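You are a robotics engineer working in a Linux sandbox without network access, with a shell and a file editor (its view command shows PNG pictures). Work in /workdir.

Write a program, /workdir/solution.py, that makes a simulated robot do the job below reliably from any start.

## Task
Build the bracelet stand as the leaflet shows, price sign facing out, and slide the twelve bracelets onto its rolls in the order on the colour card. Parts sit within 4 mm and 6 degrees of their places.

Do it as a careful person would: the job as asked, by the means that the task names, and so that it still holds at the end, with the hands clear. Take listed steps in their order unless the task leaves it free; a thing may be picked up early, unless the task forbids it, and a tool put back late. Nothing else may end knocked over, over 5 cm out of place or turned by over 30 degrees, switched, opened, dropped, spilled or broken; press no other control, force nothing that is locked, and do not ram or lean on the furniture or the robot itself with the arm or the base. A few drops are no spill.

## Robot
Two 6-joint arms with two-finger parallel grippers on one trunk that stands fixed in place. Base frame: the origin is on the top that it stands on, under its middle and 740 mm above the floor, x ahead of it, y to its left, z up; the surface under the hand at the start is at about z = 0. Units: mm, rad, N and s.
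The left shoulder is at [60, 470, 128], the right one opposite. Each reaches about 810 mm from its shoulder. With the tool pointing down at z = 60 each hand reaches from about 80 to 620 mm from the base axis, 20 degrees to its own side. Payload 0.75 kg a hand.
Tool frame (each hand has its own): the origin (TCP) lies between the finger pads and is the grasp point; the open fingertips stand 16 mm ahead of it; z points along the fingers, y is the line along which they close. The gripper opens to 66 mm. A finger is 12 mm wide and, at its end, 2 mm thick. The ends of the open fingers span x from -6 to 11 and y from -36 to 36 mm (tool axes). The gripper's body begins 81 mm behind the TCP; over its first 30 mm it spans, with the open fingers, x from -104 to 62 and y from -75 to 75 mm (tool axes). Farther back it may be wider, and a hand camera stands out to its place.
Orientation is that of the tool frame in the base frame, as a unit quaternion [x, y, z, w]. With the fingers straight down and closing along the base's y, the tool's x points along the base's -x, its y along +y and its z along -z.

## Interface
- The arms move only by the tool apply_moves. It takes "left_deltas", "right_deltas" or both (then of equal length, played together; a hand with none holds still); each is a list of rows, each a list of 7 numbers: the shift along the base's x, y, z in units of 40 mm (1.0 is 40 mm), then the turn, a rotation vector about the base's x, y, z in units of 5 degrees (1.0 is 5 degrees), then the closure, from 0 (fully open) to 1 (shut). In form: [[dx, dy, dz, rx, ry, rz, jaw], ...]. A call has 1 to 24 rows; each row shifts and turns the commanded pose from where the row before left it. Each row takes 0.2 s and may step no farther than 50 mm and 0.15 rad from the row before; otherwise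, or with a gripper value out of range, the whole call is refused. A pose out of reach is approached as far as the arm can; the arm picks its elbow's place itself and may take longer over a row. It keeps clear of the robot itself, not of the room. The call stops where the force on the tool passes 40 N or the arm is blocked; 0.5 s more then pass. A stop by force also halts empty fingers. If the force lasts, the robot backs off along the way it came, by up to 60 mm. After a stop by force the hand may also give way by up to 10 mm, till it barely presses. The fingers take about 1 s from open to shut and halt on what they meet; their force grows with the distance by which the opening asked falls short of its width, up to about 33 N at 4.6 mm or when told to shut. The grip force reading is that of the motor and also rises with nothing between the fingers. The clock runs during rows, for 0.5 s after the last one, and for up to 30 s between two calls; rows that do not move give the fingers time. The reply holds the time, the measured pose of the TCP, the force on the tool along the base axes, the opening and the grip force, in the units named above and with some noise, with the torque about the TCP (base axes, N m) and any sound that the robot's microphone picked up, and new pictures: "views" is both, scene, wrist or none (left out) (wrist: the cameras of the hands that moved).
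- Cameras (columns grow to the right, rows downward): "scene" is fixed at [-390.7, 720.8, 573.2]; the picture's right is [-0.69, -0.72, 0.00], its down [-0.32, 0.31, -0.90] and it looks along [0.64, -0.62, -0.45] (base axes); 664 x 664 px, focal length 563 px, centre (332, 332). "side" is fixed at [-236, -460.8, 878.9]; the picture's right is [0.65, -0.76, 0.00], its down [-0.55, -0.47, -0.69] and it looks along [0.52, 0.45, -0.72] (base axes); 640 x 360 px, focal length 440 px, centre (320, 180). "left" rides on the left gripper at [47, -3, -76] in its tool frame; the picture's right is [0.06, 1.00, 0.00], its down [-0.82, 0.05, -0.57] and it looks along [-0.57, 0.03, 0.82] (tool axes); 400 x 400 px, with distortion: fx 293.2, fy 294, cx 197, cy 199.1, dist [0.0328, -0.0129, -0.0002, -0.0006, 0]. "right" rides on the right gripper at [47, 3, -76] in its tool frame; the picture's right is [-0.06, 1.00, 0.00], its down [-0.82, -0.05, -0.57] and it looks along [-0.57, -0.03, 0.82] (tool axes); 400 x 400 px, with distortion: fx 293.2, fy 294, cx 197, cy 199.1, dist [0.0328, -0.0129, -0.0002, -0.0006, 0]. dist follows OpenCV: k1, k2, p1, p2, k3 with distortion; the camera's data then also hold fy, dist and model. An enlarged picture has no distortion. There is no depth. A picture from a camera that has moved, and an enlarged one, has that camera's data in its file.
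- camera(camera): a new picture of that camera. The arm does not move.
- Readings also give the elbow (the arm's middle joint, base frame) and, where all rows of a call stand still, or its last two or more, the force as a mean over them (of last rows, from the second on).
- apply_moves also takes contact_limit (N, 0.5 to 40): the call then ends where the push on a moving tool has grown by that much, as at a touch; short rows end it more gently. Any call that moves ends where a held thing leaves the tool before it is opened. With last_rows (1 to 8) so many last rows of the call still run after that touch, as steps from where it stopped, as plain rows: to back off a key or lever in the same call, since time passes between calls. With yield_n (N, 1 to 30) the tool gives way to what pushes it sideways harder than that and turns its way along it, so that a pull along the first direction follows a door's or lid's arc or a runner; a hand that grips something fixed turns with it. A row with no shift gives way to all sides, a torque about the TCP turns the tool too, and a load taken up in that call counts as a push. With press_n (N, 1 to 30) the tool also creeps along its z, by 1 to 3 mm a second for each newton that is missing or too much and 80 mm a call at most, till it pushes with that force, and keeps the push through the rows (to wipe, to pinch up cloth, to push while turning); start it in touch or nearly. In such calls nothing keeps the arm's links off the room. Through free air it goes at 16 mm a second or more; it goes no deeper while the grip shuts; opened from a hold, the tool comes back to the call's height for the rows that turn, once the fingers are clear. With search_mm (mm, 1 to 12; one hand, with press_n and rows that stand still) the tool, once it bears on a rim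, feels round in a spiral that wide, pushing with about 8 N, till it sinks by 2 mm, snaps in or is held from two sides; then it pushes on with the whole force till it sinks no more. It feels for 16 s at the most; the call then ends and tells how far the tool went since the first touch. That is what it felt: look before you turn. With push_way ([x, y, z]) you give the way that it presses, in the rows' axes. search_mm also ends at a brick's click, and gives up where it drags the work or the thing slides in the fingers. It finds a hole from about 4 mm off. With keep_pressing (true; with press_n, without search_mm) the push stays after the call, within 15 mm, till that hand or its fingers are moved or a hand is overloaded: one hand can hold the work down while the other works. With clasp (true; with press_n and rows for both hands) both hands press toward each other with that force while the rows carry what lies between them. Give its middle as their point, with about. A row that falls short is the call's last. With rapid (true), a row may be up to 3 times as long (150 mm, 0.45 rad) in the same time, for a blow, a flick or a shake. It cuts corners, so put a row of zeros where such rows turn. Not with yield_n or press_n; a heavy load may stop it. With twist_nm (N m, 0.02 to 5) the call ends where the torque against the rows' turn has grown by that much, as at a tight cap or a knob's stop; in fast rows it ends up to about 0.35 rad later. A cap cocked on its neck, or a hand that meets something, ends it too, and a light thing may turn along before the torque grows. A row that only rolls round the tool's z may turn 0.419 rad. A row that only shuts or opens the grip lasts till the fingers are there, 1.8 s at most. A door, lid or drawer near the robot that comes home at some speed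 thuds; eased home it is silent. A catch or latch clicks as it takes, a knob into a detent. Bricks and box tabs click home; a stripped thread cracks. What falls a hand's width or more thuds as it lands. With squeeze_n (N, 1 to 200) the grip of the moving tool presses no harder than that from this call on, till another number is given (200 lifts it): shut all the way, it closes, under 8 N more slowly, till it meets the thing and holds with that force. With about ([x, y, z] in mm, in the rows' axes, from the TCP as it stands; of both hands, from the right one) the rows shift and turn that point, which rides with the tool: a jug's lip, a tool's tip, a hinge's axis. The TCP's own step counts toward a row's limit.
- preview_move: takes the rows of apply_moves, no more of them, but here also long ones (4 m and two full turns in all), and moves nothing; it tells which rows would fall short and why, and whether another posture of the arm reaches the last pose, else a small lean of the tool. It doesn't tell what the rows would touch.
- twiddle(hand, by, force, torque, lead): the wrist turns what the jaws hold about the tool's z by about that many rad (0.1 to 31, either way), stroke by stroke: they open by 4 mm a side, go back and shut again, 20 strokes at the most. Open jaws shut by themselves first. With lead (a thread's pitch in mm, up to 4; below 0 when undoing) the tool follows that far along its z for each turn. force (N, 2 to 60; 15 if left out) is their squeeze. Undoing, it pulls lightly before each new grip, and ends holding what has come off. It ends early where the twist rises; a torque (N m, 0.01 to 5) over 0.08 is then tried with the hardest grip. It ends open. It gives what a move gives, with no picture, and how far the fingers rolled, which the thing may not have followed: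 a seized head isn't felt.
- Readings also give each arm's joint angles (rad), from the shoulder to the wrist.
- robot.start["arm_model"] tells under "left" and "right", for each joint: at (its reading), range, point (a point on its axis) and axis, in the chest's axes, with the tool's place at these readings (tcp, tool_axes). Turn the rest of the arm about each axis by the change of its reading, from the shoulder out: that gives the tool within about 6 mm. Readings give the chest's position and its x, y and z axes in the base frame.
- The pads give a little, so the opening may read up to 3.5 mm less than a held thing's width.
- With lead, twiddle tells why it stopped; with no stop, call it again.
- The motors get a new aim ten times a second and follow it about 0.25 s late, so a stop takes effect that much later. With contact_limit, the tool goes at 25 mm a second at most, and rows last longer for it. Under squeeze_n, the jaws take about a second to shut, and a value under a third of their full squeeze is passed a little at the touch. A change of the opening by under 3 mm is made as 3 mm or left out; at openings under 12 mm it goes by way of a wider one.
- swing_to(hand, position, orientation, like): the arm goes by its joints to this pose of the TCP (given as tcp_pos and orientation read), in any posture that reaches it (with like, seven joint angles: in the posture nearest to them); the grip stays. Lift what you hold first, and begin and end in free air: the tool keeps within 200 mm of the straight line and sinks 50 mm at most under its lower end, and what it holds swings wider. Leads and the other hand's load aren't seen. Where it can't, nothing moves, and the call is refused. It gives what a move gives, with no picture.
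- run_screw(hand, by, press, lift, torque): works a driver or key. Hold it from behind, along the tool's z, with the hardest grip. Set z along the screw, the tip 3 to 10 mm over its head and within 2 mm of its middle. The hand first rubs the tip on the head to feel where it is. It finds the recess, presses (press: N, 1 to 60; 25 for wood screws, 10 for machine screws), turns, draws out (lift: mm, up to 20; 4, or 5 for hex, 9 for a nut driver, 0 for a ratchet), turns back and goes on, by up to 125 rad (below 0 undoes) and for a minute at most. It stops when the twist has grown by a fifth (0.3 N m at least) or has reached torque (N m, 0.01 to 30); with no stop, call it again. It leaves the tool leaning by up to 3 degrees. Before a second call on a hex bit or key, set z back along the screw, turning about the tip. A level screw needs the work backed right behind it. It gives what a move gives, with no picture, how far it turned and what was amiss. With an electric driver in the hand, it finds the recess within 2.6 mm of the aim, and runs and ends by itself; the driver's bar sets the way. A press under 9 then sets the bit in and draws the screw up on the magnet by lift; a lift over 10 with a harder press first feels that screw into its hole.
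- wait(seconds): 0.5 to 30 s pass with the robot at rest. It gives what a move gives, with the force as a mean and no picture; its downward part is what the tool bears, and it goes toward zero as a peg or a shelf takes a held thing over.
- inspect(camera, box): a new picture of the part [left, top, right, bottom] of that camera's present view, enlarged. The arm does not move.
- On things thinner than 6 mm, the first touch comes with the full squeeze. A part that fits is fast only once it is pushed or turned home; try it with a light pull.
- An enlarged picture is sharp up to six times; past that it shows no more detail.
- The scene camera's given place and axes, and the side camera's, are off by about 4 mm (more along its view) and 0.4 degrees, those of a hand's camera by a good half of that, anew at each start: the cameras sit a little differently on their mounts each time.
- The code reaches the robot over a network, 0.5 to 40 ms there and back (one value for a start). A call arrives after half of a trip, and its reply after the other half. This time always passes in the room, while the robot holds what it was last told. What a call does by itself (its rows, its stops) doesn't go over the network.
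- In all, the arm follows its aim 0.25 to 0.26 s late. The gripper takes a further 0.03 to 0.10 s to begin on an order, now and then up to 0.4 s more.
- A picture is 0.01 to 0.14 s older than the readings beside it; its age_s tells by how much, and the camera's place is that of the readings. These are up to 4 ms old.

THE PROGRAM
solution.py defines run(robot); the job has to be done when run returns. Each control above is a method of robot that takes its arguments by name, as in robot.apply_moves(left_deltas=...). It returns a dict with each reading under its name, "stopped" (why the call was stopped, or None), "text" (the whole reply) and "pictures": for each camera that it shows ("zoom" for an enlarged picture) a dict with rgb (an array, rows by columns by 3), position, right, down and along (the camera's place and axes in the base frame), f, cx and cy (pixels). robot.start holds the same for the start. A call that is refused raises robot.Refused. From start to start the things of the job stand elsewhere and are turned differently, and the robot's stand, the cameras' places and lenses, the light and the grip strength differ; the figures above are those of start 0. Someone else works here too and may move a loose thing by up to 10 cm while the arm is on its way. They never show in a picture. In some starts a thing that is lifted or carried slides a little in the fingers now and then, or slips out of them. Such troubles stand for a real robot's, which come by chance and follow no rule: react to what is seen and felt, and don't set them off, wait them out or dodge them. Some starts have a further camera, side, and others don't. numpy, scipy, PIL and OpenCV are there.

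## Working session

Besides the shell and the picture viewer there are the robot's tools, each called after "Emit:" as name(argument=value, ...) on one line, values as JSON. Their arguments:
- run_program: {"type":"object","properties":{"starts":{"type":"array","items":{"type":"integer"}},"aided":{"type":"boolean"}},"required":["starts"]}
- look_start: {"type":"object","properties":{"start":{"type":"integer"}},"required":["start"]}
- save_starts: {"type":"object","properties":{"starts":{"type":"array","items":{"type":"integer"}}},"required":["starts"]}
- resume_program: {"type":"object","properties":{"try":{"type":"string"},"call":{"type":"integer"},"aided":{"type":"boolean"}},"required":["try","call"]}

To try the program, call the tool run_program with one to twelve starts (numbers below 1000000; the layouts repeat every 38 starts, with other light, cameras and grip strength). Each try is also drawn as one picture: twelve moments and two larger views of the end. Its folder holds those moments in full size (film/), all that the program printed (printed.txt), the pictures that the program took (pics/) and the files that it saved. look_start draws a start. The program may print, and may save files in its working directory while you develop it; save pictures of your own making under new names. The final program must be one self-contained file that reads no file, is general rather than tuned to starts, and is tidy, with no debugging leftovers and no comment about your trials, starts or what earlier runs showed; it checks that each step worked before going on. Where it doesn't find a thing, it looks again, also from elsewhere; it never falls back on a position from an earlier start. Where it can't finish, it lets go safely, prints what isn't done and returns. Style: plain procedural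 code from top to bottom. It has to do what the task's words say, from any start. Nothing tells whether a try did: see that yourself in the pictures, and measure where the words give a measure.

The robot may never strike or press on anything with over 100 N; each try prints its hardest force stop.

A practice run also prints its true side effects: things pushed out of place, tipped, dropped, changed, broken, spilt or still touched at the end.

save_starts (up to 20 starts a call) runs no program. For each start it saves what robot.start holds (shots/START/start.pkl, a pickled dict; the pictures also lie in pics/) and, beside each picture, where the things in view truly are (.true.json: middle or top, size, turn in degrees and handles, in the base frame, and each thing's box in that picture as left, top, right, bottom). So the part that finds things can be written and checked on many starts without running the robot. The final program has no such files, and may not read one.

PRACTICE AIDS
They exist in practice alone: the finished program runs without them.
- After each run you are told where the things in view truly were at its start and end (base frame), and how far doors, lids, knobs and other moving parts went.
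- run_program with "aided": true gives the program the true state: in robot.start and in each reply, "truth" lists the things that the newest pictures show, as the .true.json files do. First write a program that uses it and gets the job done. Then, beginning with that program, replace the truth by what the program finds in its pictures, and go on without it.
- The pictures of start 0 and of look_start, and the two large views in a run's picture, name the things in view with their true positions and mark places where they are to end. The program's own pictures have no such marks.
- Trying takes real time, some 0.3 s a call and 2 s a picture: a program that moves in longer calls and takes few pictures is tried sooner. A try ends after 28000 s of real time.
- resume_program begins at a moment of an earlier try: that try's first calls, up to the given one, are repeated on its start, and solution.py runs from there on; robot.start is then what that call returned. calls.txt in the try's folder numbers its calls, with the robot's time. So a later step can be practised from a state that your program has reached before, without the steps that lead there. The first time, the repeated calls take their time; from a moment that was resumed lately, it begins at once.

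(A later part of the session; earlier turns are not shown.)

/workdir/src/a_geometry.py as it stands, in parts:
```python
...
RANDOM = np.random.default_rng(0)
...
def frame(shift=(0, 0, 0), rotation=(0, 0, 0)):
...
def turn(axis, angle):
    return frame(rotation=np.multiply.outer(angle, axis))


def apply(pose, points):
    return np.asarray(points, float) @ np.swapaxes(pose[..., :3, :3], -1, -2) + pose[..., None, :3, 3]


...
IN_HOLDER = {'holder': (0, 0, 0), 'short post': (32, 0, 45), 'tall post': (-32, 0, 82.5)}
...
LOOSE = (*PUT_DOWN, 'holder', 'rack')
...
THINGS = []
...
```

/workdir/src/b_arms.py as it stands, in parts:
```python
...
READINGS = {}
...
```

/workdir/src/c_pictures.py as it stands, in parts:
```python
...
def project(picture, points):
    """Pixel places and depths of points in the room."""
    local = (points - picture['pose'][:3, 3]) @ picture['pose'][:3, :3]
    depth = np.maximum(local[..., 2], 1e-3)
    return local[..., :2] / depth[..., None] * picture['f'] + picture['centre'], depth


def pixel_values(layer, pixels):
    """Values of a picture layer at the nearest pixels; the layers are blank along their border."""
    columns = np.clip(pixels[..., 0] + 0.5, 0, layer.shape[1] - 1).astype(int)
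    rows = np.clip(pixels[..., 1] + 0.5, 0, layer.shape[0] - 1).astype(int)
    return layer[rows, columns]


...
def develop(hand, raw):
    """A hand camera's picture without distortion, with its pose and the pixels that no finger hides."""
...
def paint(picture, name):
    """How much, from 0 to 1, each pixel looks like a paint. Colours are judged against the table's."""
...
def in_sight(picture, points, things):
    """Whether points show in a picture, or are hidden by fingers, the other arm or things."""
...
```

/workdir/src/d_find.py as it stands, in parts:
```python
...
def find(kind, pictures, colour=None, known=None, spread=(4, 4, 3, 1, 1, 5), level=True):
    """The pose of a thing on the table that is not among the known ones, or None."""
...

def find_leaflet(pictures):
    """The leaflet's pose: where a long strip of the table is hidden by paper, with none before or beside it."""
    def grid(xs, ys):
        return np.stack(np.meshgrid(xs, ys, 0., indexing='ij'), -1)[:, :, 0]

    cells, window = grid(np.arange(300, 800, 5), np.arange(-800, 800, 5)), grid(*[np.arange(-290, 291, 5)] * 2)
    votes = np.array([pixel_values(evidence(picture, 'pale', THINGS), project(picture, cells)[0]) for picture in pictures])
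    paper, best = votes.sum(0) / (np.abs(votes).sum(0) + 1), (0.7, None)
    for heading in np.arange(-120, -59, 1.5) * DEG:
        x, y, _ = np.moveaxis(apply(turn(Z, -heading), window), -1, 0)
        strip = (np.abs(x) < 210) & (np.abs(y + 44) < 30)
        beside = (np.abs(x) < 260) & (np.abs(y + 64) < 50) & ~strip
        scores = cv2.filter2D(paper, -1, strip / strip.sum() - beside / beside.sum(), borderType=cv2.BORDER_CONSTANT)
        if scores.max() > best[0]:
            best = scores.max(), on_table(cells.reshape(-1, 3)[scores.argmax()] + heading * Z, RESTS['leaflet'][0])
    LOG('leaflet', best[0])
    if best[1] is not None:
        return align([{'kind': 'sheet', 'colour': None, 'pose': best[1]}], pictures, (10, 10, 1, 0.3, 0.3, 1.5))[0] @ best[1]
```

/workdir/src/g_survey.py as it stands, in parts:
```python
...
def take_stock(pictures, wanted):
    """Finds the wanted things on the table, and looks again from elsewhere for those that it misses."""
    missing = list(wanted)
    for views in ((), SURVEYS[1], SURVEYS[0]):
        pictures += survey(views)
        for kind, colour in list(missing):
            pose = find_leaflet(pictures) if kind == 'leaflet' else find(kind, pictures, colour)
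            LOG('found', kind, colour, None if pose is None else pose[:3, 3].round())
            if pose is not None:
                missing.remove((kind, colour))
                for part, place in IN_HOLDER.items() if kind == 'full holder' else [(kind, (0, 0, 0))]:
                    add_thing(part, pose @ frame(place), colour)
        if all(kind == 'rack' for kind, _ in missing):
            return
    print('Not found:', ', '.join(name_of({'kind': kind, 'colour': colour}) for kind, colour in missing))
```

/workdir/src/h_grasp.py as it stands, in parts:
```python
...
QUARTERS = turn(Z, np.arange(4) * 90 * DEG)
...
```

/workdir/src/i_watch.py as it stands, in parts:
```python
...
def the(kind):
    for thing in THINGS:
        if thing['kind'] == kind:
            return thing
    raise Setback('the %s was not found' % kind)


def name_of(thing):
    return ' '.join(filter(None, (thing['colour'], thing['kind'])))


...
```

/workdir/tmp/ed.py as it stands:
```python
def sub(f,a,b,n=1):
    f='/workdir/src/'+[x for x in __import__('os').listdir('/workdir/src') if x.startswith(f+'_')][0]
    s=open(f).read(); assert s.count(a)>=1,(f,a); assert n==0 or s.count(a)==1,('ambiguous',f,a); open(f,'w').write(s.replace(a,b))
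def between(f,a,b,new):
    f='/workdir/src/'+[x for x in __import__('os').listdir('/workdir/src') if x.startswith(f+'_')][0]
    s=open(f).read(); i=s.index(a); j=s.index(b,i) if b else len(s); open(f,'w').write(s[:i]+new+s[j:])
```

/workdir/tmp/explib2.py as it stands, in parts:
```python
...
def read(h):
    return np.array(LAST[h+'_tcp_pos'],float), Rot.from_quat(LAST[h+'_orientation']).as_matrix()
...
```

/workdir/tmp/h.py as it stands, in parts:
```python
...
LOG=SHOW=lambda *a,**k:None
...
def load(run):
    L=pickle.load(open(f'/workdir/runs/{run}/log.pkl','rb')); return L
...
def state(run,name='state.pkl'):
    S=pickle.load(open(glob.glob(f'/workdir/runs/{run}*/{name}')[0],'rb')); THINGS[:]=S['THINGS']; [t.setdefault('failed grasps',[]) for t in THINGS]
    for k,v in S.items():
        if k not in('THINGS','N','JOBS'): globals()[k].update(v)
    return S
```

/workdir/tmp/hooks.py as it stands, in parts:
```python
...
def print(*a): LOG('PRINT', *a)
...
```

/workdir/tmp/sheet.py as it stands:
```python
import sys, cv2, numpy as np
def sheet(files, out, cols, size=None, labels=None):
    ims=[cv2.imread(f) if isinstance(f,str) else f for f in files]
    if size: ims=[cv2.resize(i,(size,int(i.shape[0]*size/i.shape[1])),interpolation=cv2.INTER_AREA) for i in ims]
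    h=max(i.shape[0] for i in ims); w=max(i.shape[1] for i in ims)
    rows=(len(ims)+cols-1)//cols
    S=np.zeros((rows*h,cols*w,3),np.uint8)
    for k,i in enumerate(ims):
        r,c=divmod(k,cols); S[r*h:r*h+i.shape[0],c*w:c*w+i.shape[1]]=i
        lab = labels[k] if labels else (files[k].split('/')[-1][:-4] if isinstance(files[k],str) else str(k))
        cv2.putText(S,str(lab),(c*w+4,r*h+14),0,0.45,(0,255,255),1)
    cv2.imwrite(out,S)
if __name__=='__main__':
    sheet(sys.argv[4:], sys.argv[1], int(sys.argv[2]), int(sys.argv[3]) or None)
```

```bash
cd /workdir/tmp; cat > t36.py <<'E'
from h import *
import h,os
def first(run): return min(int(f.split('/s')[-1][:-4]) for f in glob.glob(f'/workdir/runs/{run}/s[0-9]*.pkl'))
def survey_pictures(run):
    n0=first(run); S=state(run,'s%d.pkl'%n0); M=pickle.load(open(f'/workdir/runs/{run}/motion.pkl','rb')); out=[]
    for m in M:
        if m['N']<n0 and m['control']=='camera' and 'read_card' not in m['who']:
            hd=m['args']['camera']; f=glob.glob(f"/workdir/runs/{run}/pics/{m['N']:03d}_{hd}.png")
            if not f: print('no',m['N']); continue
            raw=json.load(open(f[0][:-3]+'json')); raw['rgb']=cv2.imread(f[0])[...,::-1]
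            h.read_joints=lambda hand:m['after'][hand]
            READINGS.update(left_finger_gap=66,right_finger_gap=66)
            out.append(develop(hd,raw))
    return out
ALL=[os.path.basename(d) for p in ('024','026','033') for d in sorted(glob.glob(f'/workdir/runs/{p}*')) if os.path.exists(d+'/motion.pkl')]
if __name__=='__main__':
  for run in ALL:
    P=survey_pictures(run); pose=the('holder')['pose']; known=[t for t in THINGS if t['kind'] not in IN_HOLDER]
    out=[]
    for k in (0,2):
        t={'kind':'tall post','colour':None,'pose':pose@QUARTERS[k]@frame(IN_HOLDER['tall post'])}
        top=apply(t['pose'],np.c_[RANDOM.uniform(-4,4,(30,2)),np.linspace(25,75,30)])
        v=[]
        for p in P:
            s=in_sight(p,top,[])
            if s.mean()>.5: v.append(pixel_values(paint(p,'oak'),project(p,top[s])[0]).mean())
        out.append('%d %.2f %s'%(len(v),np.mean(v) if v else -1,np.round(v,1)))
    print(run[:3],run[9:],' | '.join(out))
E
python3 t36.py
```

```text
no 3
no 4
no 6
no 7
no 9
no 10
no 12
no 13
no 15
no 16
no 18
no 19
no 21
no 22
no 25
no 27
no 36
no 41
no 43
no 45
no 48
no 52
024 17 0 -1.00 [] | 1 0.00 [0.]
no 3
no 4
no 6
no 7
no 9
no 10
no 12
no 13
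no 15
no 16
no 18
no 19
no 21
no 22
no 25
no 27
no 30
no 33
no 37
no 42
no 44
no 46
no 49
no 52
024 18 0 -1.00 [] | 0 -1.00 []
no 3
no 4
no 6
no 7
no 9
no 10
no 12
no 13
no 15
no 16
no 18
no 19
no 21
no 22
no 26
no 28
no 34
no 37
no 42
no 44
no 46
no 49
no 54
024 2 0 -1.00 [] | 1 0.00 [0.]
no 3
no 4
no 6
no 7
no 9
no 10
no 12
no 13
no 15
no 16
no 18
no 19
no 21
no 22
no 26
no 28
no 37
no 42
no 44
no 47
no 50
024 4 0 -1.00 [] | 0 -1.00 []
no 3
no 4
no 6
no 7
no 9
no 10
no 12
no 13
no 15
no 16
no 18
no 19
no 21
no 22
no 26
no 28
no 38
no 43
no 45
no 48
no 51
no 53
no 56
024 5 0 -1.00 [] | 0 -1.00 []
no 3
no 4
no 6
no 7
no 9
no 10
no 12
no 13
no 15
no 16
no 18
no 19
no 21
no 22
no 26
no 28
no 33
no 37
no 44
no 46
no 49
no 51
no 53
024 9 0 -1.00 [] | 0 -1.00 []
no 3
no 4
no 6
no 7
no 9
no 10
no 12
no 13
no 15
no 16
no 18
no 19
no 21
no 22
no 26
no 28
no 38
no 43
no 45
no 47
no 50
no 52
026 1 0 -1.00 [] | 0 -1.00 []
no 3
no 4
no 6
no 7
no 9
no 10
no 12
no 13
no 15
no 16
no 18
no 19
no 21
no 22
no 25
no 27
no 36
no 41
no 43
no 45
no 48
no 52
026 17 0 -1.00 [] | 1 0.00 [0.]
no 3
no 4
no 6
no 7
no 9
no 10
no 12
no 13
no 15
no 16
no 18
no 19
no 21
no 22
no 26
no 28
no 34
no 37
no 42
no 44
no 46
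no 49
no 54
026 2 0 -1.00 [] | 1 0.00 [0.]
no 3
no 4
no 6
no 7
no 9
no 10
no 12
no 13
no 15
no 16
no 18
no 19
no 21
no 22
no 25
no 27
no 33
no 35
no 37
no 42
no 46
no 48
no 50
no 53
no 55
026 3 0 -1.00 [] | 0 -1.00 []
no 3
no 4
no 6
no 7
no 9
no 10
no 12
no 13
no 15
no 16
no 18
no 19
no 21
no 22
no 26
no 28
no 37
no 42
no 44
no 47
no 50
026 4 0 -1.00 [] | 0 -1.00 []
no 3
no 4
no 6
no 7
no 9
no 10
no 12
no 13
no 15
no 16
no 18
no 19
no 21
no 22
no 26
no 28
no 37
no 42
no 44
no 47
no 50
no 52
no 55
026 5 0 -1.00 [] | 0 -1.00 []
no 3
no 4
no 6
no 7
no 9
no 10
no 12
no 13
no 15
no 16
no 18
no 19
no 21
no 22
no 26
no 28
no 31
no 35
no 42
no 44
no 46
no 48
no 51
026 6 0 -1.00 [] | 0 -1.00 []
no 3
no 4
no 6
no 7
no 9
no 10
no 12
no 13
no 15
no 16
no 18
no 19
no 21
no 22
no 25
no 27
no 34
no 37
no 43
no 45
no 47
no 51
no 55
026 7 0 -1.00 [] | 1 0.04 [0.]
no 3
no 4
no 6
no 7
no 9
no 10
no 12
no 13
no 15
no 16
no 18
no 19
no 21
no 22
no 26
no 28
no 31
no 33
no 35
no 37
no 43
no 45
no 48
no 50
no 52
no 54
033 10 0 -1.00 [] | 0 -1.00 []
no 3
no 4
no 6
no 7
no 9
no 10
no 12
no 13
no 15
no 16
no 18
no 19
no 21
no 22
no 25
no 27
no 30
no 32
no 37
no 42
no 44
no 46
no 48
no 53
033 12 0 -1.00 [] | 1 0.00 [0.]
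no 3
no 4
no 6
no 7
no 9
no 10
no 12
no 13
no 15
no 16
no 18
no 19
no 21
no 22
no 26
no 28
no 33
no 36
no 38
no 43
no 45
no 47
no 49
no 51
033 14 1 0.00 [0.] | 0 -1.00 []
no 3
no 4
no 6
no 7
no 9
no 10
no 12
no 13
no 15
no 16
no 18
no 19
no 21
no 22
no 26
no 28
no 37
no 42
no 44
no 47
no 50
no 52
033 15 0 -1.00 [] | 1 0.00 [0.]
no 3
no 4
no 6
no 7
no 9
no 10
no 12
no 13
no 15
no 16
no 18
no 19
no 21
no 22
no 26
no 28
no 37
no 42
no 44
no 46
no 49
no 53
033 16 0 -1.00 [] | 0 -1.00 []
no 3
no 4
no 6
no 7
no 9
no 10
no 12
no 13
no 15
no 16
no 18
no 19
no 21
no 22
no 26
no 28
no 31
no 35
no 42
no 44
no 46
no 48
no 51
no 53
033 19 0 -1.00 [] | 0 -1.00 []
no 3
no 4
no 6
no 7
no 9
no 10
no 12
no 13
no 15
no 16
no 18
no 19
no 21
no 22
no 26
no 28
no 34
no 37
no 42
no 44
no 46
no 49
no 52
033 2 0 -1.00 [] | 1 0.00 [0.]
no 3
no 4
no 6
no 7
no 9
no 10
no 12
no 13
no 15
no 16
no 18
no 19
no 21
no 22
no 26
no 28
no 31
no 33
no 45
no 47
no 49
no 52
no 54
no 56
033 8 0 -1.00 [] | 0 -1.00 []
```

```bash
cd /workdir/tmp; ls ../runs/033_start8/pics | grep png | sed -n 4,9p | tr '\n' ' '; python3 - <<'E'
s=open('t36.py').read()
s=s.replace("    for m in M:\n","    F=[f for f in sorted(glob.glob(f'/workdir/runs/{run}/pics/*.png')) if '/000_' not in f]\n    for m,f in zip([m for m in M if m['control']=='camera'],F):\n")
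s=s.replace("""hd=m['args']['camera']; f=glob.glob(f"/workdir/runs/{run}/pics/{m['N']:03d}_{hd}.png")
            if not f: print('no',m['N']); continue
""","""hd=m['args']['camera']; f=[f]; assert hd in f[0]
""")
open('t36.py','w').write(s)
E
python3 t36.py 2>&1 | tail -23 | cut -c1-130
```

```text
000_side.png 004_left.png 005_right.png 007_left.png 008_right.png 010_left.png 024 17 2 1.00 [1. 1.] | 5 0.16 [0.2 0.1 0.  0.  0.5]
024 18 2 0.99 [1. 1.] | 7 0.13 [0.  0.  0.1 0.3 0.5 0.  0. ]
024 2 4 0.98 [1. 1. 1. 1.] | 5 0.36 [0.1 0.1 0.6 1.  0.1]
024 4 2 0.97 [0.9 1. ] | 2 0.00 [0. 0.]
024 5 2 0.94 [0.9 1. ] | 1 0.10 [0.1]
024 9 4 0.97 [1.  0.9 1.  1. ] | 4 0.18 [0.  0.7 0.  0. ]
026 1 2 1.00 [1. 1.] | 2 0.04 [0.  0.1]
026 17 2 0.99 [1. 1.] | 5 0.11 [0.1 0.1 0.  0.  0.4]
026 2 4 0.96 [1.  1.  0.9 0.9] | 5 0.37 [0.1 0.2 0.5 1.  0. ]
026 3 3 1.00 [1. 1. 1.] | 4 0.30 [0.2 0.  1.  0. ]
026 4 2 0.94 [0.9 1. ] | 2 0.00 [0. 0.]
026 5 2 0.96 [0.9 1. ] | 1 0.14 [0.1]
026 6 3 1.00 [1. 1. 1.] | 6 0.13 [0.  0.1 0.1 0.6 0.1 0. ]
026 7 3 0.97 [0.9 1.  1. ] | 5 0.07 [0.  0.4 0.  0.  0. ]
033 10 2 0.97 [0.9 1. ] | 3 0.36 [0.  0.1 1. ]
033 12 2 0.97 [0.9 1. ] | 6 0.09 [0.  0.1 0.  0.  0.1 0.3]
033 14 5 0.24 [0.  0.1 0.1 1.  0. ] | 2 0.97 [0.9 1. ]
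033 15 5 0.95 [0.9 1.  0.9 1.  1. ] | 4 0.01 [0. 0. 0. 0.]
033 16 2 0.99 [1. 1.] | 2 0.02 [0. 0.]
033 19 4 0.99 [1. 1. 1. 1.] | 3 0.06 [0.1 0.  0. ]
033 2 5 0.96 [1.  1.  0.9 0.9 1. ] | 5 0.36 [0.  0.1 0.6 1.  0.1]
033 8 2 0.00 [0. 0.] | 2 0.95 [0.9 1. ]
```

```bash
cd /workdir/tmp; cat > ed8.py <<'E'
from ed import *
sub('d','''def find_leaflet(''','''def find_holder(pictures):
    """The pose of the holder with the posts in it, turned so that oak shows where the tall post ends."""
    pose = find('full holder', pictures)
    if pose is not None:
        ways = pose @ turn(Z, np.array([0, np.pi]))
        ends = apply(ways, IN_HOLDER['tall post'] + RANDOM.uniform((-4, -4, 25), (4, 4, 75), (30, 3)))
        votes = [sum((pixel_values(paint(picture, 'oak'), project(picture, end)[0]) - 0.6) @ in_sight(picture, end, [])
                     for picture in pictures) for end in ends]
        LOG('holder', np.round(votes))
        return ways[np.argmax(votes)]


def find_leaflet(''')
sub('g','''            pose = find_leaflet(pictures) if kind == 'leaflet' else find(kind, pictures, colour)
''','''            finder = {'leaflet': find_leaflet, 'full holder': find_holder}.get(kind)
            pose = finder(pictures) if finder else find(kind, pictures, colour)
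''')
E
python3 ed8.py; cd ..; awk '/== purple bracelet -50/{f=1} f' runs/033_start14/out.txt | cut -c1-120 | sed 's/  */ /g' | head -14; awk '/== short/{f=1} /== roll/{f=0} f' runs/033_start14/out.txt | grep "find\|tall\|holder" | tail -12 | cut -c1-110; cd tmp; python3 - <<'E'
from h import *
S=state('033_start14')
print([(name_of(t),t['pose'][:3,3].round().tolist()) for t in THINGS if t['kind'] in LOOSE and not t['fitted']])
E
```

```text
[549] == purple bracelet -50
[551] refit purple bracelet [ 0.43 1.26 0.26 0.03 -0.06 0.03] share 0.95 paint 0.84 doubt 0.74
[551] view 105 locate
[551] PRINT Trying again: no free way for the left arm
[553] off by 131.1 mm 89.9 deg
[555] refit purple bracelet [-0.25 -0.14 0.12 0.03 0.08 0. ] share 0.98 paint 0.89 doubt 0.74
[555] view 106 locate
[555] PRINT Trying again: no free way for the left arm
[557] off by 130.8 mm 89.9 deg
[559] refit purple bracelet [-0.11 0.22 0.18 -0.01 0.06 -0.01] share 0.94 paint 0.81 doubt 0.75
[559] view 107 locate
[559] PRINT Trying again: no free way for the left arm
[561] off by 130.7 mm 89.9 deg
[563] refit purple bracelet [-0.13 0.17 -0.14 -0.01 0.09 -0.02] share 0.95 paint 0.76 doubt 0.74
[121]   find short post None [468. 140.  11.] 62 sum 0.88 max 0.88 share 0.79
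[121]   find short post None [474. 154.  11.] -116 sum 0.86 max 0.86 share 0.67
[121]   find short post None [715. 328.  11.] 82 sum 0.83 max 0.83 share 0.61
[121]   find short post None [521. 273.  57.] -52 sum 0.44 max 0.44 share 0.65
[121]   find short post None [504. 230.  57.] -74 sum 0.44 max 0.44 share 0.97
[121]   find short post None [521. 272.  57.] 81 sum 0.44 max 0.44 share 0.63
[127]   find short post None [509. 224.  11.] -114 sum 0.44 max 0.44 share 0.57
[127]   find short post None [481. 226.  11.] -70 sum 0.40 max 0.40 share 0.63
[127]   find short post None [502. 238.  57.] 176 sum 0.46 max 0.46 share 0.99
[127]   find short post None [501. 238.  57.] -117 sum 0.46 max 0.46 share 0.96
[127]   find short post None [502. 238.  57.] 134 sum 0.45 max 0.45 share 0.52
[129]    refit tall post [ 0.72  1.9   0.98 -0.15 -0.11  0.47] share 0.92 paint 0.97 doubt 0.74
[('holder', [504.0, 275.0, 11.0]), ('rack', [285.0, 254.0, 7.0]), ('rack', [289.0, -247.0, 7.0]), ('red bracelet', [390.0, 266.0, 8.0]), ('orange bracelet', [151.0, -73.0, 10.0]), ('teal bracelet', [329.0, -122.0, 9.0]), ('purple bracelet', [420.0, 151.0, 28.0]), ('sign', [459.0, 425.0, 19.0])]
```

```bash
cd /workdir; ls; wc -l src/*.py; cat tmp/sum2.sh; ls runs | tail -12
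```

```text
pics
runs
shots
solution.py
src
start0
tmp
  205 src/a_geometry.py
  109 src/b_arms.py
  210 src/c_pictures.py
  146 src/d_find.py
   61 src/e_calib.py
  224 src/f_motion.py
   84 src/g_survey.py
   92 src/h_grasp.py
  218 src/i_watch.py
  154 src/j_handle.py
  276 src/k_build.py
  138 src/l_room.py
   67 src/m_main.py
 1984 total
#!/bin/bash
# only the unusual events of runs given by number prefix
for n in "$@"; do for d in /workdir/runs/${n}*; do echo "## ${d##*/}"; 
awk '/\] ==/{job=$3" "$4" "$5; sub(/ bracelet/,"",job); n=0; next}
/off by/{n++; if($4>=2.5&&$4<60)print "  "$1, job, "off", $4"/"$6; next}
/PRINT|stopped|TEXT|Trace|Error|real time|towed/{sub(/PRINT /,""); sub(/Trying again: /,"! "); print "  "substr($0,1,125)}' $d/out.txt | uniq -f1 -c | sed 's/^ *1 //' | head -${N:-30}; done; done
029_start7
030_start7
031_start1
032_start1
033_start10
033_start12
033_start14
033_start15
033_start16
033_start19
033_start2
033_start8
```

```bash
cd /workdir; cat src/a_geometry.py src/b_arms.py src/f_motion.py
```

```text
"""Builds the bracelet stand and threads the twelve bracelets onto its rolls.

The hand cameras find every part by its colour and edges. Both arms are calibrated on the
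stand's base, each part is looked at again just before it is taken, and each placement is
measured before the next step begins. Lengths are in mm, poses are 4 x 4 matrices.
"""
import cv2
import numpy as np
from numpy.linalg import inv, norm
from scipy.ndimage import gaussian_filter1d
from scipy.optimize import least_squares
from scipy.spatial.distance import cdist
from scipy.spatial.transform import Rotation

DEG = np.pi / 180
X, Y, Z = np.eye(3)
HANDS = ('left', 'right')
RANDOM = np.random.default_rng(0)


class Setback(Exception):
    """A step did not work out and has to be tried afresh."""


# ---------------------------------------------------------------- poses

def frame(shift=(0, 0, 0), rotation=(0, 0, 0)):
    shift, rotation = np.broadcast_arrays(np.asarray(shift, float), np.asarray(rotation, float))
    pose = np.zeros(shift.shape[:-1] + (4, 4))
    pose[..., :3, :3] = Rotation.from_rotvec(rotation.reshape(-1, 3).copy()).as_matrix().reshape(shift.shape + (3,))
    pose[..., :3, 3] = shift
    pose[..., 3, 3] = 1
    return pose


def turn(axis, angle):
    return frame(rotation=np.multiply.outer(angle, axis))


def apply(pose, points):
    return np.asarray(points, float) @ np.swapaxes(pose[..., :3, :3], -1, -2) + pose[..., None, :3, 3]


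def difference(start, end):
    """Shift and rotation vector, in the room's axes, that lead from one pose to another."""
    rotation = end[..., :3, :3] @ np.swapaxes(start[..., :3, :3], -1, -2)
    shift = end[..., :3, 3] - start[..., :3, 3]
    return np.concatenate([shift, Rotation.from_matrix(rotation).as_rotvec()], -1)


def motion_about(centre, step):
    return frame(centre + step[..., :3], step[..., 3:]) @ frame(-centre)


def unit(vectors):
    return vectors / (norm(vectors, axis=-1, keepdims=True) + 1e-12)


# ---------------------------------------------------------------- the things

COLOURS = ('red', 'orange', 'yellow', 'green', 'teal', 'purple')
BORE = 25
ROUNDING = {'box': 0, 'rod': 5, 'ring': 1.5}
CARD_BARS = [(x, 0, z) for z in (-49, 12.5) for x in (-74.5, -52, -29, 29, 52, 74.5)]

# Each part: form, centre, half sizes, paint. Round parts lie along x.
PARTS = {
    'base': [('box', (0, 0, 1.25), (70, 105, 13.75), 'walnut')],
    'short post': [('box', (0, 0, -8.5), (11, 11, 42.5), 'oak'), ('box', (0, 0, 41.5), (7, 7, 7.5), 'oak')],
    'tall post': [('box', (0, 0, -8.5), (11, 11, 80), 'oak'), ('box', (0, 0, 79), (7, 7, 7.5), 'oak')],
    'roll': [('box', (0, 0, 0), (16, 21, 21), 'oak'), ('rod', (0, 0, 0), (92, 18, 18), 'velvet')],
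    'bracelet': [('ring', (0, 0, 0), (10, 28, 28), None)],
    'sign': [('box', (0, 0, 0), (30, 8, 22.5), 'walnut')],
    'holder': [('box', (0, 0, 0), (60, 25, 12), 'oak')],
    'rack': [('box', (0, 0, 0), (95, 30, 7), 'pale')],
    'card': [('box', (0, 0, 0), (100, 1, 75), 'pale')] + [('box', bar, (9, 1, 18), 'coloured') for bar in CARD_BARS],
    'leaflet': [('box', (0, 25, 0), (212, 26, 148.5), 'pale')],
    'sheet': [('box', (0, 0, 0), (210, 0.5, 148.5), 'pale')],
    'foot': [('rod', (0, 0, 0), (55, 113, 113), 'velvet')],
    'trunk': [('rod', (0, 0, 0), (400, 55, 55), 'velvet')],
}
IN_HOLDER = {'holder': (0, 0, 0), 'short post': (32, 0, 45), 'tall post': (-32, 0, 82.5)}
PARTS['full holder'] = [(form, np.add(centre, place), half, name)
                        for kind, place in IN_HOLDER.items() for form, centre, half, name in PARTS[kind]]
# The ways in which a thing can rest on the table.
LYING, LEANING = turn(Y, 90 * DEG), turn(X, -30 * DEG)
RESTS = {
    'base': [frame(15 * Z)],
    'full holder': [frame(12 * Z)],
    'short post': [frame(11 * Z) @ LYING, frame(57 * Z)],
    'tall post': [frame(11 * Z) @ LYING, frame(94.5 * Z)],
    'roll': [frame(21 * Z)],
    'bracelet': [frame(10 * Z) @ LYING, frame(28.5 * Z)],
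    'sign': [frame(22.5 * Z), frame(8 * Z) @ turn(X, 90 * DEG), frame(30 * Z) @ LYING],
    'rack': [frame(7 * Z)],
    'card': [frame(65 * Z) @ LEANING],
    'leaflet': [frame(132.6 * Z) @ LEANING],
}
PUT_DOWN = {kind: np.array(RESTS[kind]) for kind in ('short post', 'tall post', 'sign', 'bracelet')}
PUT_DOWN['roll'] = RESTS['roll'][0] @ turn(X, np.arange(4) * 90 * DEG)
LOOSE = (*PUT_DOWN, 'holder', 'rack')
# Openings and labels in the faces: centre and half sizes.
POCKETS = {
    'base': [((0, -35, 15), (11.5, 11.5, 0)), ((0, 65, 15), (11.5, 11.5, 0)), ((0, -85, 15), (30.5, 8.5, 0))],
    'holder': [((x, 0, 12), (12.7, 12.7, 0)) for x in (-32, 32)],
    'rack': [((x, 0, 7), (11, 23.5, 0)) for x in range(-75, 76, 30)],
    'roll': [((0, 0, -21), (7.8, 7.8, 0))],
    'sign': [((0, -8, 10.3), (28.7, 0, 11.7))],
}
THINGS = []


def add_thing(kind, pose, colour=None):
    THINGS.append({'kind': kind, 'pose': pose, 'colour': colour, 'hand': None, 'fitted': False, 'lost': False,
                   'on': None, 'failed grasps': []})


def all_but(*left_out):
    return [thing for thing in THINGS if not any(thing is other for other in left_out)]


def radius_of(kind):
    return max(norm(np.abs(centre) + half) for _, centre, half, _ in PARTS[kind])


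def corners_of(form, centre, half):
    angles = np.arange(12) * np.pi / 6
    section = np.c_[np.cos(angles), np.sin(angles)] if form != 'box' else np.array([(1, 1), (1, -1), (-1, 1), (-1, -1)])
    return centre + np.array([(x, y, z) for x in (-1, 0, 1) for y, z in section]) * half


def distance_to(thing, points):
    """Signed distance from points to a thing's surface."""
    local = apply(inv(thing['pose']), points)
    nearest = np.inf
    for form, centre, half, _ in PARTS[thing['kind']]:
        beyond = np.abs(local - centre) - half
        if form != 'box':
            radial = np.hypot(local[..., 1], local[..., 2])
            outward = radial - half[1] if form == 'rod' else np.maximum(radial - half[1], BORE - radial)
            beyond = np.stack([beyond[..., 0], outward], -1)
        nearest = np.minimum(nearest, norm(np.maximum(beyond, 0), axis=-1) + np.minimum(beyond.max(-1), 0))
    return nearest


def in_the_way(thing, eye, points, skin=0.25):
    """Whether a thing cuts the lines of sight from the eye to the points."""
    to_local = inv(thing['pose'])
    start = apply(to_local, [eye])[0]
    rays = apply(to_local, points) - start + 1e-9
    cut = np.zeros(len(rays), bool)
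    for form, centre, half, _ in PARTS[thing['kind']]:
        origin, half = start - centre, half - ROUNDING[form] * X - skin
        low, high = (-half - origin) / rays, (half - origin) / rays
        enter = np.maximum(np.minimum(low, high).max(1), 0)
        leave = np.minimum(np.maximum(low, high).min(1), 1)
        if form != 'box':
            square = (rays[:, 1:] ** 2).sum(1)
            middle = -(rays[:, 1:] @ origin[1:]) / square
            chord = np.sqrt(np.maximum(middle ** 2 - (origin[1:] @ origin[1:] - half[1] ** 2) / square, 0))
            enter, leave = np.maximum(enter, middle - chord), np.minimum(leave, middle + chord)
        solid = enter < leave
        if form == 'ring':
            solid &= np.maximum(*[norm(origin[1:] + t[:, None] * rays[:, 1:], axis=1) for t in (enter, leave)]) > BORE + skin
        cut |= solid
    return cut


def edge_points(thing, eye, spacing):
    """Points along a thing's edges and outlines, with the edges' directions."""
    eye = apply(inv(thing['pose']), [eye])[0]
    points, ways = [], []

    def line(centre, axis, half):
        reach = half - min(spacing / 2, half / 2)
        steps = np.linspace(-reach, reach, int(2 * reach / spacing) + 2)
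        points.append(centre + np.outer(steps, axis))
        ways.append(np.tile(axis, (len(steps), 1)))

    def rim(core, side, flank, rounding):
        angles = np.linspace(0, 2 * np.pi, int(2 * np.pi * core[1] / spacing) + 8, endpoint=False)
        radial = np.c_[angles * 0, np.cos(angles), np.sin(angles)]
        centres, along = side * core[0] * X + core[1] * radial, np.cross(X, radial)
        normals = unit(np.cross(centres - eye, along))
        normals *= np.sign(normals[:, :1] * side)
        shown = (normals * radial).sum(1) * flank > 0
        points.append((centres + rounding * normals)[shown])
        ways.append(along[shown])

    openings = [('box', centre, half, None) for centre, half in POCKETS.get(thing['kind'], [])]
    for form, centre, half, _ in PARTS[thing['kind']] + openings:
        if form == 'box':
            for a, b, c in ((0, 1, 2), (1, 2, 0), (2, 0, 1)):
                for corner in {(s * half[b], t * half[c]) for s in (-1, 1) for t in (-1, 1)} if half[a] > 1 else ():
                    line(centre + corner @ np.eye(3)[[b, c]], np.eye(3)[a], half[a])
            continue
        rounding, spread = ROUNDING[form], np.arccos(min(1, half[1] / (norm(eye[1:]) + 1e-9)))
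        for side in (-1, 1):
            angle = np.arctan2(eye[2], eye[1]) + side * spread
            if spread > 0:
                line(half[1] * np.array([0, np.cos(angle), np.sin(angle)]), X, half[0] - rounding)
            rim((half[0] - rounding, half[1] - rounding), side, 1, rounding)
            if form == 'ring':
                rim((half[0] - rounding, BORE + rounding), side, -1, rounding)
    return apply(thing['pose'], np.vstack(points)), np.vstack(ways) @ thing['pose'][:3, :3].T


# ---------------------------------------------------------------- the arms

SHOULDER = {'left': np.array([60, 470, 128.]), 'right': np.array([60, -470, 128.])}
JOINT_SIGNS = {'left': np.array([-1, 1, 1, -1, 1, -1]), 'right': np.ones(6)}
JOINT_LOW = np.array([-2.6, -1.7, 0.6, -2.85, 0.22, -2.8])
JOINT_HIGH = np.array([2.6, 1.1, 2.95, 2.85, 2.08, 2.8])
# By how much friction makes each joint trail its aim; what load adds to that, and how far load makes it sag.
TRAIL = np.array([2.5, 2, 6.5, 3.8, 3.6, 2.8]) / 1000
TRAIL_UNDER_LOAD = np.array([0, 6.5, 0, 0, 0, 0]) / 1000
SAG = np.array([0, 10, 8, 0, 0, 0]) / 1000
FLANGE = turn(Y, 90 * DEG) @ frame((0, 0, 199.7))
# The edges of a finger as the hand's camera sees them; y counts from the pad.
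FINGER_OUTLINE = np.array([(18.9, 22.8, -35), (8.23, 0.29, 17.26), (-1.85, 0.02, 16.59), (-25.7, 6.53, -50)])

READINGS = {}
AIM = {}
JAW = {hand: 0.0 for hand in HANDS}
JOINT_ERROR = {hand: np.zeros(6) for hand in HANDS}
CAMERA_MOUNT = {'left': frame((47.1, -3.0, -75.1), (-0.48991, -0.46186, 1.45909)),
                'right': frame((46.8, 3.2, -75.5), (-0.46855, -0.49781, 1.57433))}


def links(hand, q):
    """Poses of the forearm and the tool."""
    upper = frame(SHOULDER[hand]) @ turn(Z, q[..., 0]) @ turn(Y, q[..., 1])
    fore = upper @ frame((60, 0, 300)) @ turn(Y, q[..., 2] - np.pi / 2)
    tool = fore @ frame((300, 0, 0)) @ turn(X, q[..., 3]) @ turn(Y, q[..., 4]) @ turn(X, q[..., 5]) @ FLANGE
    return fore, tool


def forward(hand, q):
    return links(hand, q)[1]


def inverse(hand, tool):
    """Joint angles for tool poses; poses beyond reach give a straight elbow, which is out of range."""
    wrist = tool @ inv(FLANGE)
    x, y, z = np.moveaxis(wrist[..., :3, 3] - SHOULDER[hand], -1, 0)
    out, upper = np.hypot(x, y), np.hypot(60, 300)
    span = np.hypot(out, z)
    rise = np.arctan2(z, out) + np.arccos(np.clip((span ** 2 + 60 ** 2) / (2 * upper * span), -1, 1))
    heading, shoulder = np.arctan2(y, x), np.arctan2(300, 60) - rise
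    pitch = -np.arctan2(z - upper * np.sin(rise), out - upper * np.cos(rise))
    rest = turn(Y, -pitch) @ turn(Z, -heading) @ wrist
    return np.stack([heading, shoulder, pitch + np.pi / 2 - shoulder, np.arctan2(rest[..., 1, 0], -rest[..., 2, 0]),
                     np.arccos(np.clip(rest[..., 0, 0], -1, 1)), np.arctan2(rest[..., 0, 1], rest[..., 0, 2])], -1)


def loads(hand, q):
    """The leverage of the arm's weight on shoulder and elbow, in forearm lengths."""
    outward = turn(Z, q[:, 0])[:, :3, 0]
    elbow, tip = (((pose[:, :3, 3] - SHOULDER[hand]) * outward).sum(1) / 300 for pose in links(hand, q))
    on_elbow = 0.55 * np.sin(q[:, 1] + q[:, 2]) + 0.45 * (tip - elbow)
    return np.outer(on_elbow + 1.4 * elbow, np.eye(6)[1]) + np.outer(on_elbow, np.eye(6)[2])


def joint_room(q):
    """How far, in rad, the joint nearest to the end of its range is from it."""
    return np.minimum(q - JOINT_LOW, JOINT_HIGH - q).min(-1)


def read_joints(hand):
    """The joint readings, refined by the finer reading of the tool's place."""
    tool = forward(hand, np.array(READINGS[hand + '_joint angles'])[[0, 1, 3, 4, 5, 6]] * JOINT_SIGNS[hand])
    tool[:3, 3] = READINGS[hand + '_tcp_pos']
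    return inverse(hand, tool)


def joints(hand):
    return read_joints(hand) + JOINT_ERROR[hand]


def tool_pose(hand):
    return forward(hand, joints(hand))


def gap(hand):
    return READINGS[hand + '_finger_gap']


def hand_balls(opening):
    """Balls (x, y, z, radius) that fill the gripper, in the tool's frame."""
    balls = [(x, y, -94, 19) for x in (-12, 12) for y in range(-60, 61, 30)]
    balls += [(x, y, z, 17) for x, z in ((-97, -110), (-78, -119)) for y in (-10, 10)]
    balls += [(54, 0, -82, 14), (-50, 0, -125, 20), (0, 0, -135, 34), (0, 0, -170, 36), (0, 0, -205, 38)]
    for side in (-1, 1):
        balls.append((16, side * (opening / 2 + 20), -65, 18))
        for z in (15, 11, 5, -2, -11, -22, -36, -52, -68):
            radius = min(12.5, 1.2 + 0.21 * (17 - z))
            for x in np.linspace(radius - 2.5 - 0.35 * (17 - z), 8.5 + 0.2 * (17 - z) - radius, 3):
                balls.append((x, side * (opening / 2 + radius), z, radius))
    return np.array(balls, float)


def arm_balls(hand, q, in_hand):
    """Centres and radii of the balls that fill an arm and those given in its tool's frame."""
    forearm, tool = links(hand, q)
    centres = [apply(tool, in_hand[:, :3]), apply(forearm, np.outer(np.arange(0, 260, 50), X))]
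    return np.concatenate(centres, -2), np.r_[in_hand[:, 3], 50, [38] * 5]


def present_balls(hand):
    return arm_balls(hand, joints(hand), hand_balls(gap(hand)))


def other(hand):
    return HANDS[hand == 'left']


# ---------------------------------------------------------------- moving

WALL, SIDE_WALLS = 690, 660
LIMITS = {'floor': 0, 'wall': WALL}


def call(control, **arguments):
    try:
        reply = getattr(ROBOT, control)(**arguments)
    except ROBOT.Refused as refusal:
        raise Setback('a call was refused: %s' % refusal)
    READINGS.update({name: value for name, value in reply.items() if name.startswith(HANDS)})
    for thing in THINGS:
        if thing['hand']:
            thing['pose'] = tool_pose(thing['hand']) @ thing['grip']
    return reply


def held_by(hand):
    return next((thing for thing in THINGS if thing['hand'] == hand), None)


def clearance(hand, q, in_hand, things, mind_other=True):
    """For each row of joint angles, the least distance of the arm from things, table, wall and other arm."""
    centres, radii = arm_balls(hand, q, in_hand)
    x, y, z = np.moveaxis(centres, -1, 0)
    room = np.min([z - LIMITS['floor'], LIMITS['wall'] - x, SIDE_WALLS - np.abs(y)], 0) - radii
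    for thing in things:
        near = ((centres - thing['pose'][:3, 3]) ** 2).sum(-1) < (radius_of(thing['kind']) + radii + 30) ** 2
        if near.any():
            room[near] = np.minimum(room[near], distance_to(thing, centres[near]) - np.broadcast_to(radii, near.shape)[near])
    if mind_other:
        theirs, their_radii = present_balls(other(hand))
        mine, big = radii > 9, their_radii > 9
        apart = cdist(centres[:, mine].reshape(-1, 3), theirs[big]) - their_radii[big]
        room[:, mine] = np.minimum(room[:, mine], apart.min(1).reshape(len(q), -1) - radii[mine] - 15)
    return room.min(1).clip(max=30)


def carried_balls(hand):
    """The gripper's balls and points on what it holds."""
    balls, thing = hand_balls(gap(hand)), held_by(hand)
    for form, centre, half, _ in PARTS[thing['kind']] if thing else ():
        corners = corners_of(form, centre, half)
        points = apply(thing['grip'], np.vstack([corners, (corners + np.roll(corners, 1, 0)) / 2, (corners + centre) / 2]))
        balls = np.vstack([balls, np.c_[points, np.zeros(len(points))]])
    return balls


def leg(hand, start, end, pace=1.0):
    """Joint angles for each row of a move that is straight in the joints and eases in and out."""
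    poses = forward(hand, np.linspace(start, end, 21))
    steps = difference(poses[:-1], poses[1:])
    longest = max(norm(steps[:, :3], axis=1).max() / 44, norm(steps[:, 3:], axis=1).max() / 0.13)
    share = np.linspace(0, 1, int(20 * longest * 1.35 / pace) + 2)[1:]
    return start + np.outer(share - 0.35 * np.sin(2 * np.pi * share) / (2 * np.pi), end - start)


def route(hand, goal, margin=22):
    """A path in joint angles that keeps clear of everything, or None. Trees of free legs grow from both ends."""
    balls, things = carried_balls(hand), all_but(held_by(hand))
    ends = np.array([joints(hand), goal])
    tools, tight = forward(hand, ends), clearance(hand, ends, balls, things)

    def is_clear(a, b):
        path = np.vstack([a, leg(hand, a, b, 0.4)])
        away = cdist(forward(hand, path)[:, :3, 3], tools[:, :3, 3]) + 30 * cdist(path, ends)
        return (clearance(hand, path, balls, things) >= np.minimum((tight - 2 + 0.15 * away).min(1), margin)).all()

    trees = [[[end]] for end in ends]
    for attempt in range(500):
        own, far = trees[attempt % 2], trees[1 - attempt % 2]
        branch = own[-1 if attempt < 10 else RANDOM.integers(len(own))]
        if attempt > 0:
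            shift = 50 * Z if attempt < 10 else RANDOM.normal(30 * Z, 50)
            step = inverse(hand, frame(shift) @ forward(hand, branch[-1]))
            if attempt >= 10 and attempt % 3 or joint_room(step) < 0 or np.abs(step - branch[-1]).max() > 0.8:
                step = branch[-1] + RANDOM.uniform(0, 0.6) * (HOME[hand] - branch[-1]) + RANDOM.normal(0, 0.15, 6)
            if joint_room(step) < 0 or not is_clear(branch[-1], step):
                continue
            branch = branch + [step]
            own.append(branch)
        nearest = min(far, key=lambda twig: norm(twig[-1] - branch[-1]) - 0.1 * len(twig))
        if is_clear(branch[-1], nearest[-1]):
            stops, legs = (branch + nearest[::-1])[::-1 if attempt % 2 else 1], []
            while len(stops) > 1:
                k = next(k for k in range(len(stops) - 1, 0, -1) if k == 1 or is_clear(stops[0], stops[k]))
                legs.append(leg(hand, stops[0], stops[k]))
                stops = stops[k:]
            return np.vstack(legs)
    return None


def play(paths, rest=0, in_touch=False, **options):
    """Sends the hands along paths of joint angles; tells whether they got to the end.

    In free air the rows count from where a hand is read to be, in touch from where it was last aimed.
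    Each joint is aimed against its sag, and ahead by its trail for as long as it moves.
    """
    rows, count = {}, max(len(path) + 2 * bool(len(path)) for path in paths.values()) + rest
    for hand, path in paths.items():
        stops = np.vstack([AIM[hand] if in_touch else joints(hand), np.reshape(path, (-1, 6))])
        AIM[hand] = stops[-1] if len(path) else AIM.get(hand)
        load, moving = loads(hand, stops), np.clip(np.diff(stops, axis=0, prepend=stops[:1]) / 0.0007, -1, 1)
        stops = stops - SAG * load - JOINT_ERROR[hand]
        aims = stops + (TRAIL + TRAIL_UNDER_LOAD * np.abs(load)) * moving
        poses = forward(hand, np.vstack([aims, aims[-1], [stops[-1]] * count])[:count + 1])
        steps = difference(poses[:-1], poses[1:]) / np.repeat([40, 5 * DEG], 3)
        rows[hand + '_deltas'] = np.c_[steps.round(6), np.full(count, JAW[hand])].tolist()
    for first in range(0, count, 24):
        reply = call('apply_moves', **{name: part[first:first + 24] for name, part in rows.items()}, **options)
        if reply['stopped']:
            LOG('stopped:', reply['stopped'])
            AIM.update({hand: joints(hand) for hand in paths})
            return False
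    return True


def travel(hand, goal):
    """Moves an arm through free air."""
    path = route(hand, goal)
    if path is None:
        raise Setback('no free way for the %s arm' % hand)
    follow(hand, path)


def follow(hand, path):
    if not play({hand: path}):
        raise Setback('the %s arm was stopped on its way' % hand)


def straight(hand, start, goals, speed):
    """Joint angles for each row of a move of the tool along straight lines; speed is in mm a row."""
    poses = [forward(hand, start)]
    for goal in goals:
        step = difference(poses[-1], goal)
        count = int(max(norm(step[:3]) / speed, norm(step[3:]) / min(0.06, speed / 150))) + 1
        poses += list(motion_about(poses[-1][:3, 3], np.outer(np.arange(1, count + 1) / count, step)) @ poses[-1])
    path = inverse(hand, np.array(poses))
    if joint_room(path[1:]).min() < -0.14 or np.abs(np.diff(path, axis=0)).max() > 1:
        raise Setback('the %s arm cannot reach' % hand)
    return path[1:]


def move(hand, *goals, speed=20, in_touch=False, **options):
    path = straight(hand, AIM[hand] if in_touch else joints(hand), goals, speed)
    if not play({hand: path}, in_touch=in_touch, **options):
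        raise Setback('the %s hand was stopped' % hand)


def ease(hand):
    """Takes the push off a hand that was aimed beyond what it touches."""
    move(hand, tool_pose(hand), speed=8, in_touch=True)


def settle(hand, goal, way, tolerance):
    """Brings the tool to a pose with every joint arriving as it will go on when the tool moves along way."""
    q = inverse(hand, goal)
    run_up = 0.006 * np.sign(inverse(hand, frame(10 * way) @ goal) - q)
    for _ in range(5):
        play({hand: [q - run_up, q - run_up, q - run_up / 2, q]})
        miss = difference(tool_pose(hand), goal)
        LOG('   settle', miss[:3].round(1), (miss[3:] / DEG).round(1))
        if norm(np.cross(miss[:3], way)) + 0.15 * abs(miss[:3] @ way) + 40 * norm(miss[3:]) < tolerance:
            return


def set_jaw(hand, opening, **options):
    JAW[hand] = float(np.clip(1 - opening / 66, 0, 1))
    if opening == 0 or abs(gap(hand) - opening) > 2:
        play({hand: []}, rest=4, **options)


def view_from(hand, camera):
    """What is needed to tell which points a hand's camera would show from a pose."""
    view = {'pose': camera, 'f': 293, 'centre': np.array([198, 199]), 'hand': hand, 'gap': gap(hand),
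            'rgb': np.empty((400, 400, 0)), 'balls': present_balls(other(hand))}
    return dict(view, free=free_pixels(view))


def look(hand, points=None):
    """A picture from a hand's camera; with points, an enlarged one of the part that holds them."""
    if points is None:
        return develop(hand, call('camera', camera=hand)['pictures'][hand])
    pixels = project(view_from(hand, tool_pose(hand) @ CAMERA_MOUNT[hand]), points)[0].clip(0, 399)
    half = int(np.clip(np.ptp(pixels, axis=0).max() / 2 + 15, 50, 199))
    left, top = (np.clip((pixels.min(0) + pixels.max(0)) / 2, half, 399 - half) - half).astype(int).tolist()
    return develop(hand, call('inspect', camera=hand, box=[left, top, left + 2 * half, top + 2 * half])['pictures']['zoom'])


def camera_poses(target, distance, heading, pitch, roll):
    """Poses of a camera that looks at a target; pitch counts down from level, and roll 0 has the sky at the bottom."""
    heading, pitch, roll, distance = np.broadcast_arrays(heading, pitch, roll, distance)
    return (frame(target) @ turn(Z, heading) @ turn(Y, 90 * DEG + pitch) @ turn(Z, 90 * DEG + roll)
            @ frame(-np.multiply.outer(distance, Z)))


def survey_joints(hand, bearing, out, pitch, height):
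    """The posture in which the camera hangs at a height, out from the shoulder, and looks outward and down."""
    heading = bearing * DEG * (1 if hand == 'right' else -1)
    tool = turn(Z, heading) @ turn(Y, (125 + pitch) * DEG)
    place = SHOULDER[hand] * (1, 1, 0) + (out * np.cos(heading), out * np.sin(heading), height)
    return inverse(hand, frame(place) @ tool @ frame(-CAMERA_MOUNT[hand][:3, 3]))


HOME = {hand: survey_joints(hand, 0, 190, 62, 380) for hand in HANDS}


def go_home(hand):
    if np.abs(joints(hand) - HOME[hand]).max() > 0.15:
        travel(hand, HOME[hand])


def viewpoints(hand, target, distances, pitches):
    """Postures, clear of everything, from which the camera has a target in the free half of its view."""
    grid = np.meshgrid(distances, np.arange(0, 360, 20) * DEG, np.array(pitches) * DEG, np.arange(0, 360, 45) * DEG)
    cameras = camera_poses(target, *[axis.ravel() for axis in grid]) @ turn(X, -10 * DEG)
    q = inverse(hand, cameras @ inv(CAMERA_MOUNT[hand]))
    able = (joint_room(q) > 0.1) & (np.abs(q[:, 3]) < 2)
    q, cameras = q[able], cameras[able]
    clear = clearance(hand, q, carried_balls(hand), all_but(held_by(hand))) > 24 if len(q) else []
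    return q[clear], cameras[clear]
```

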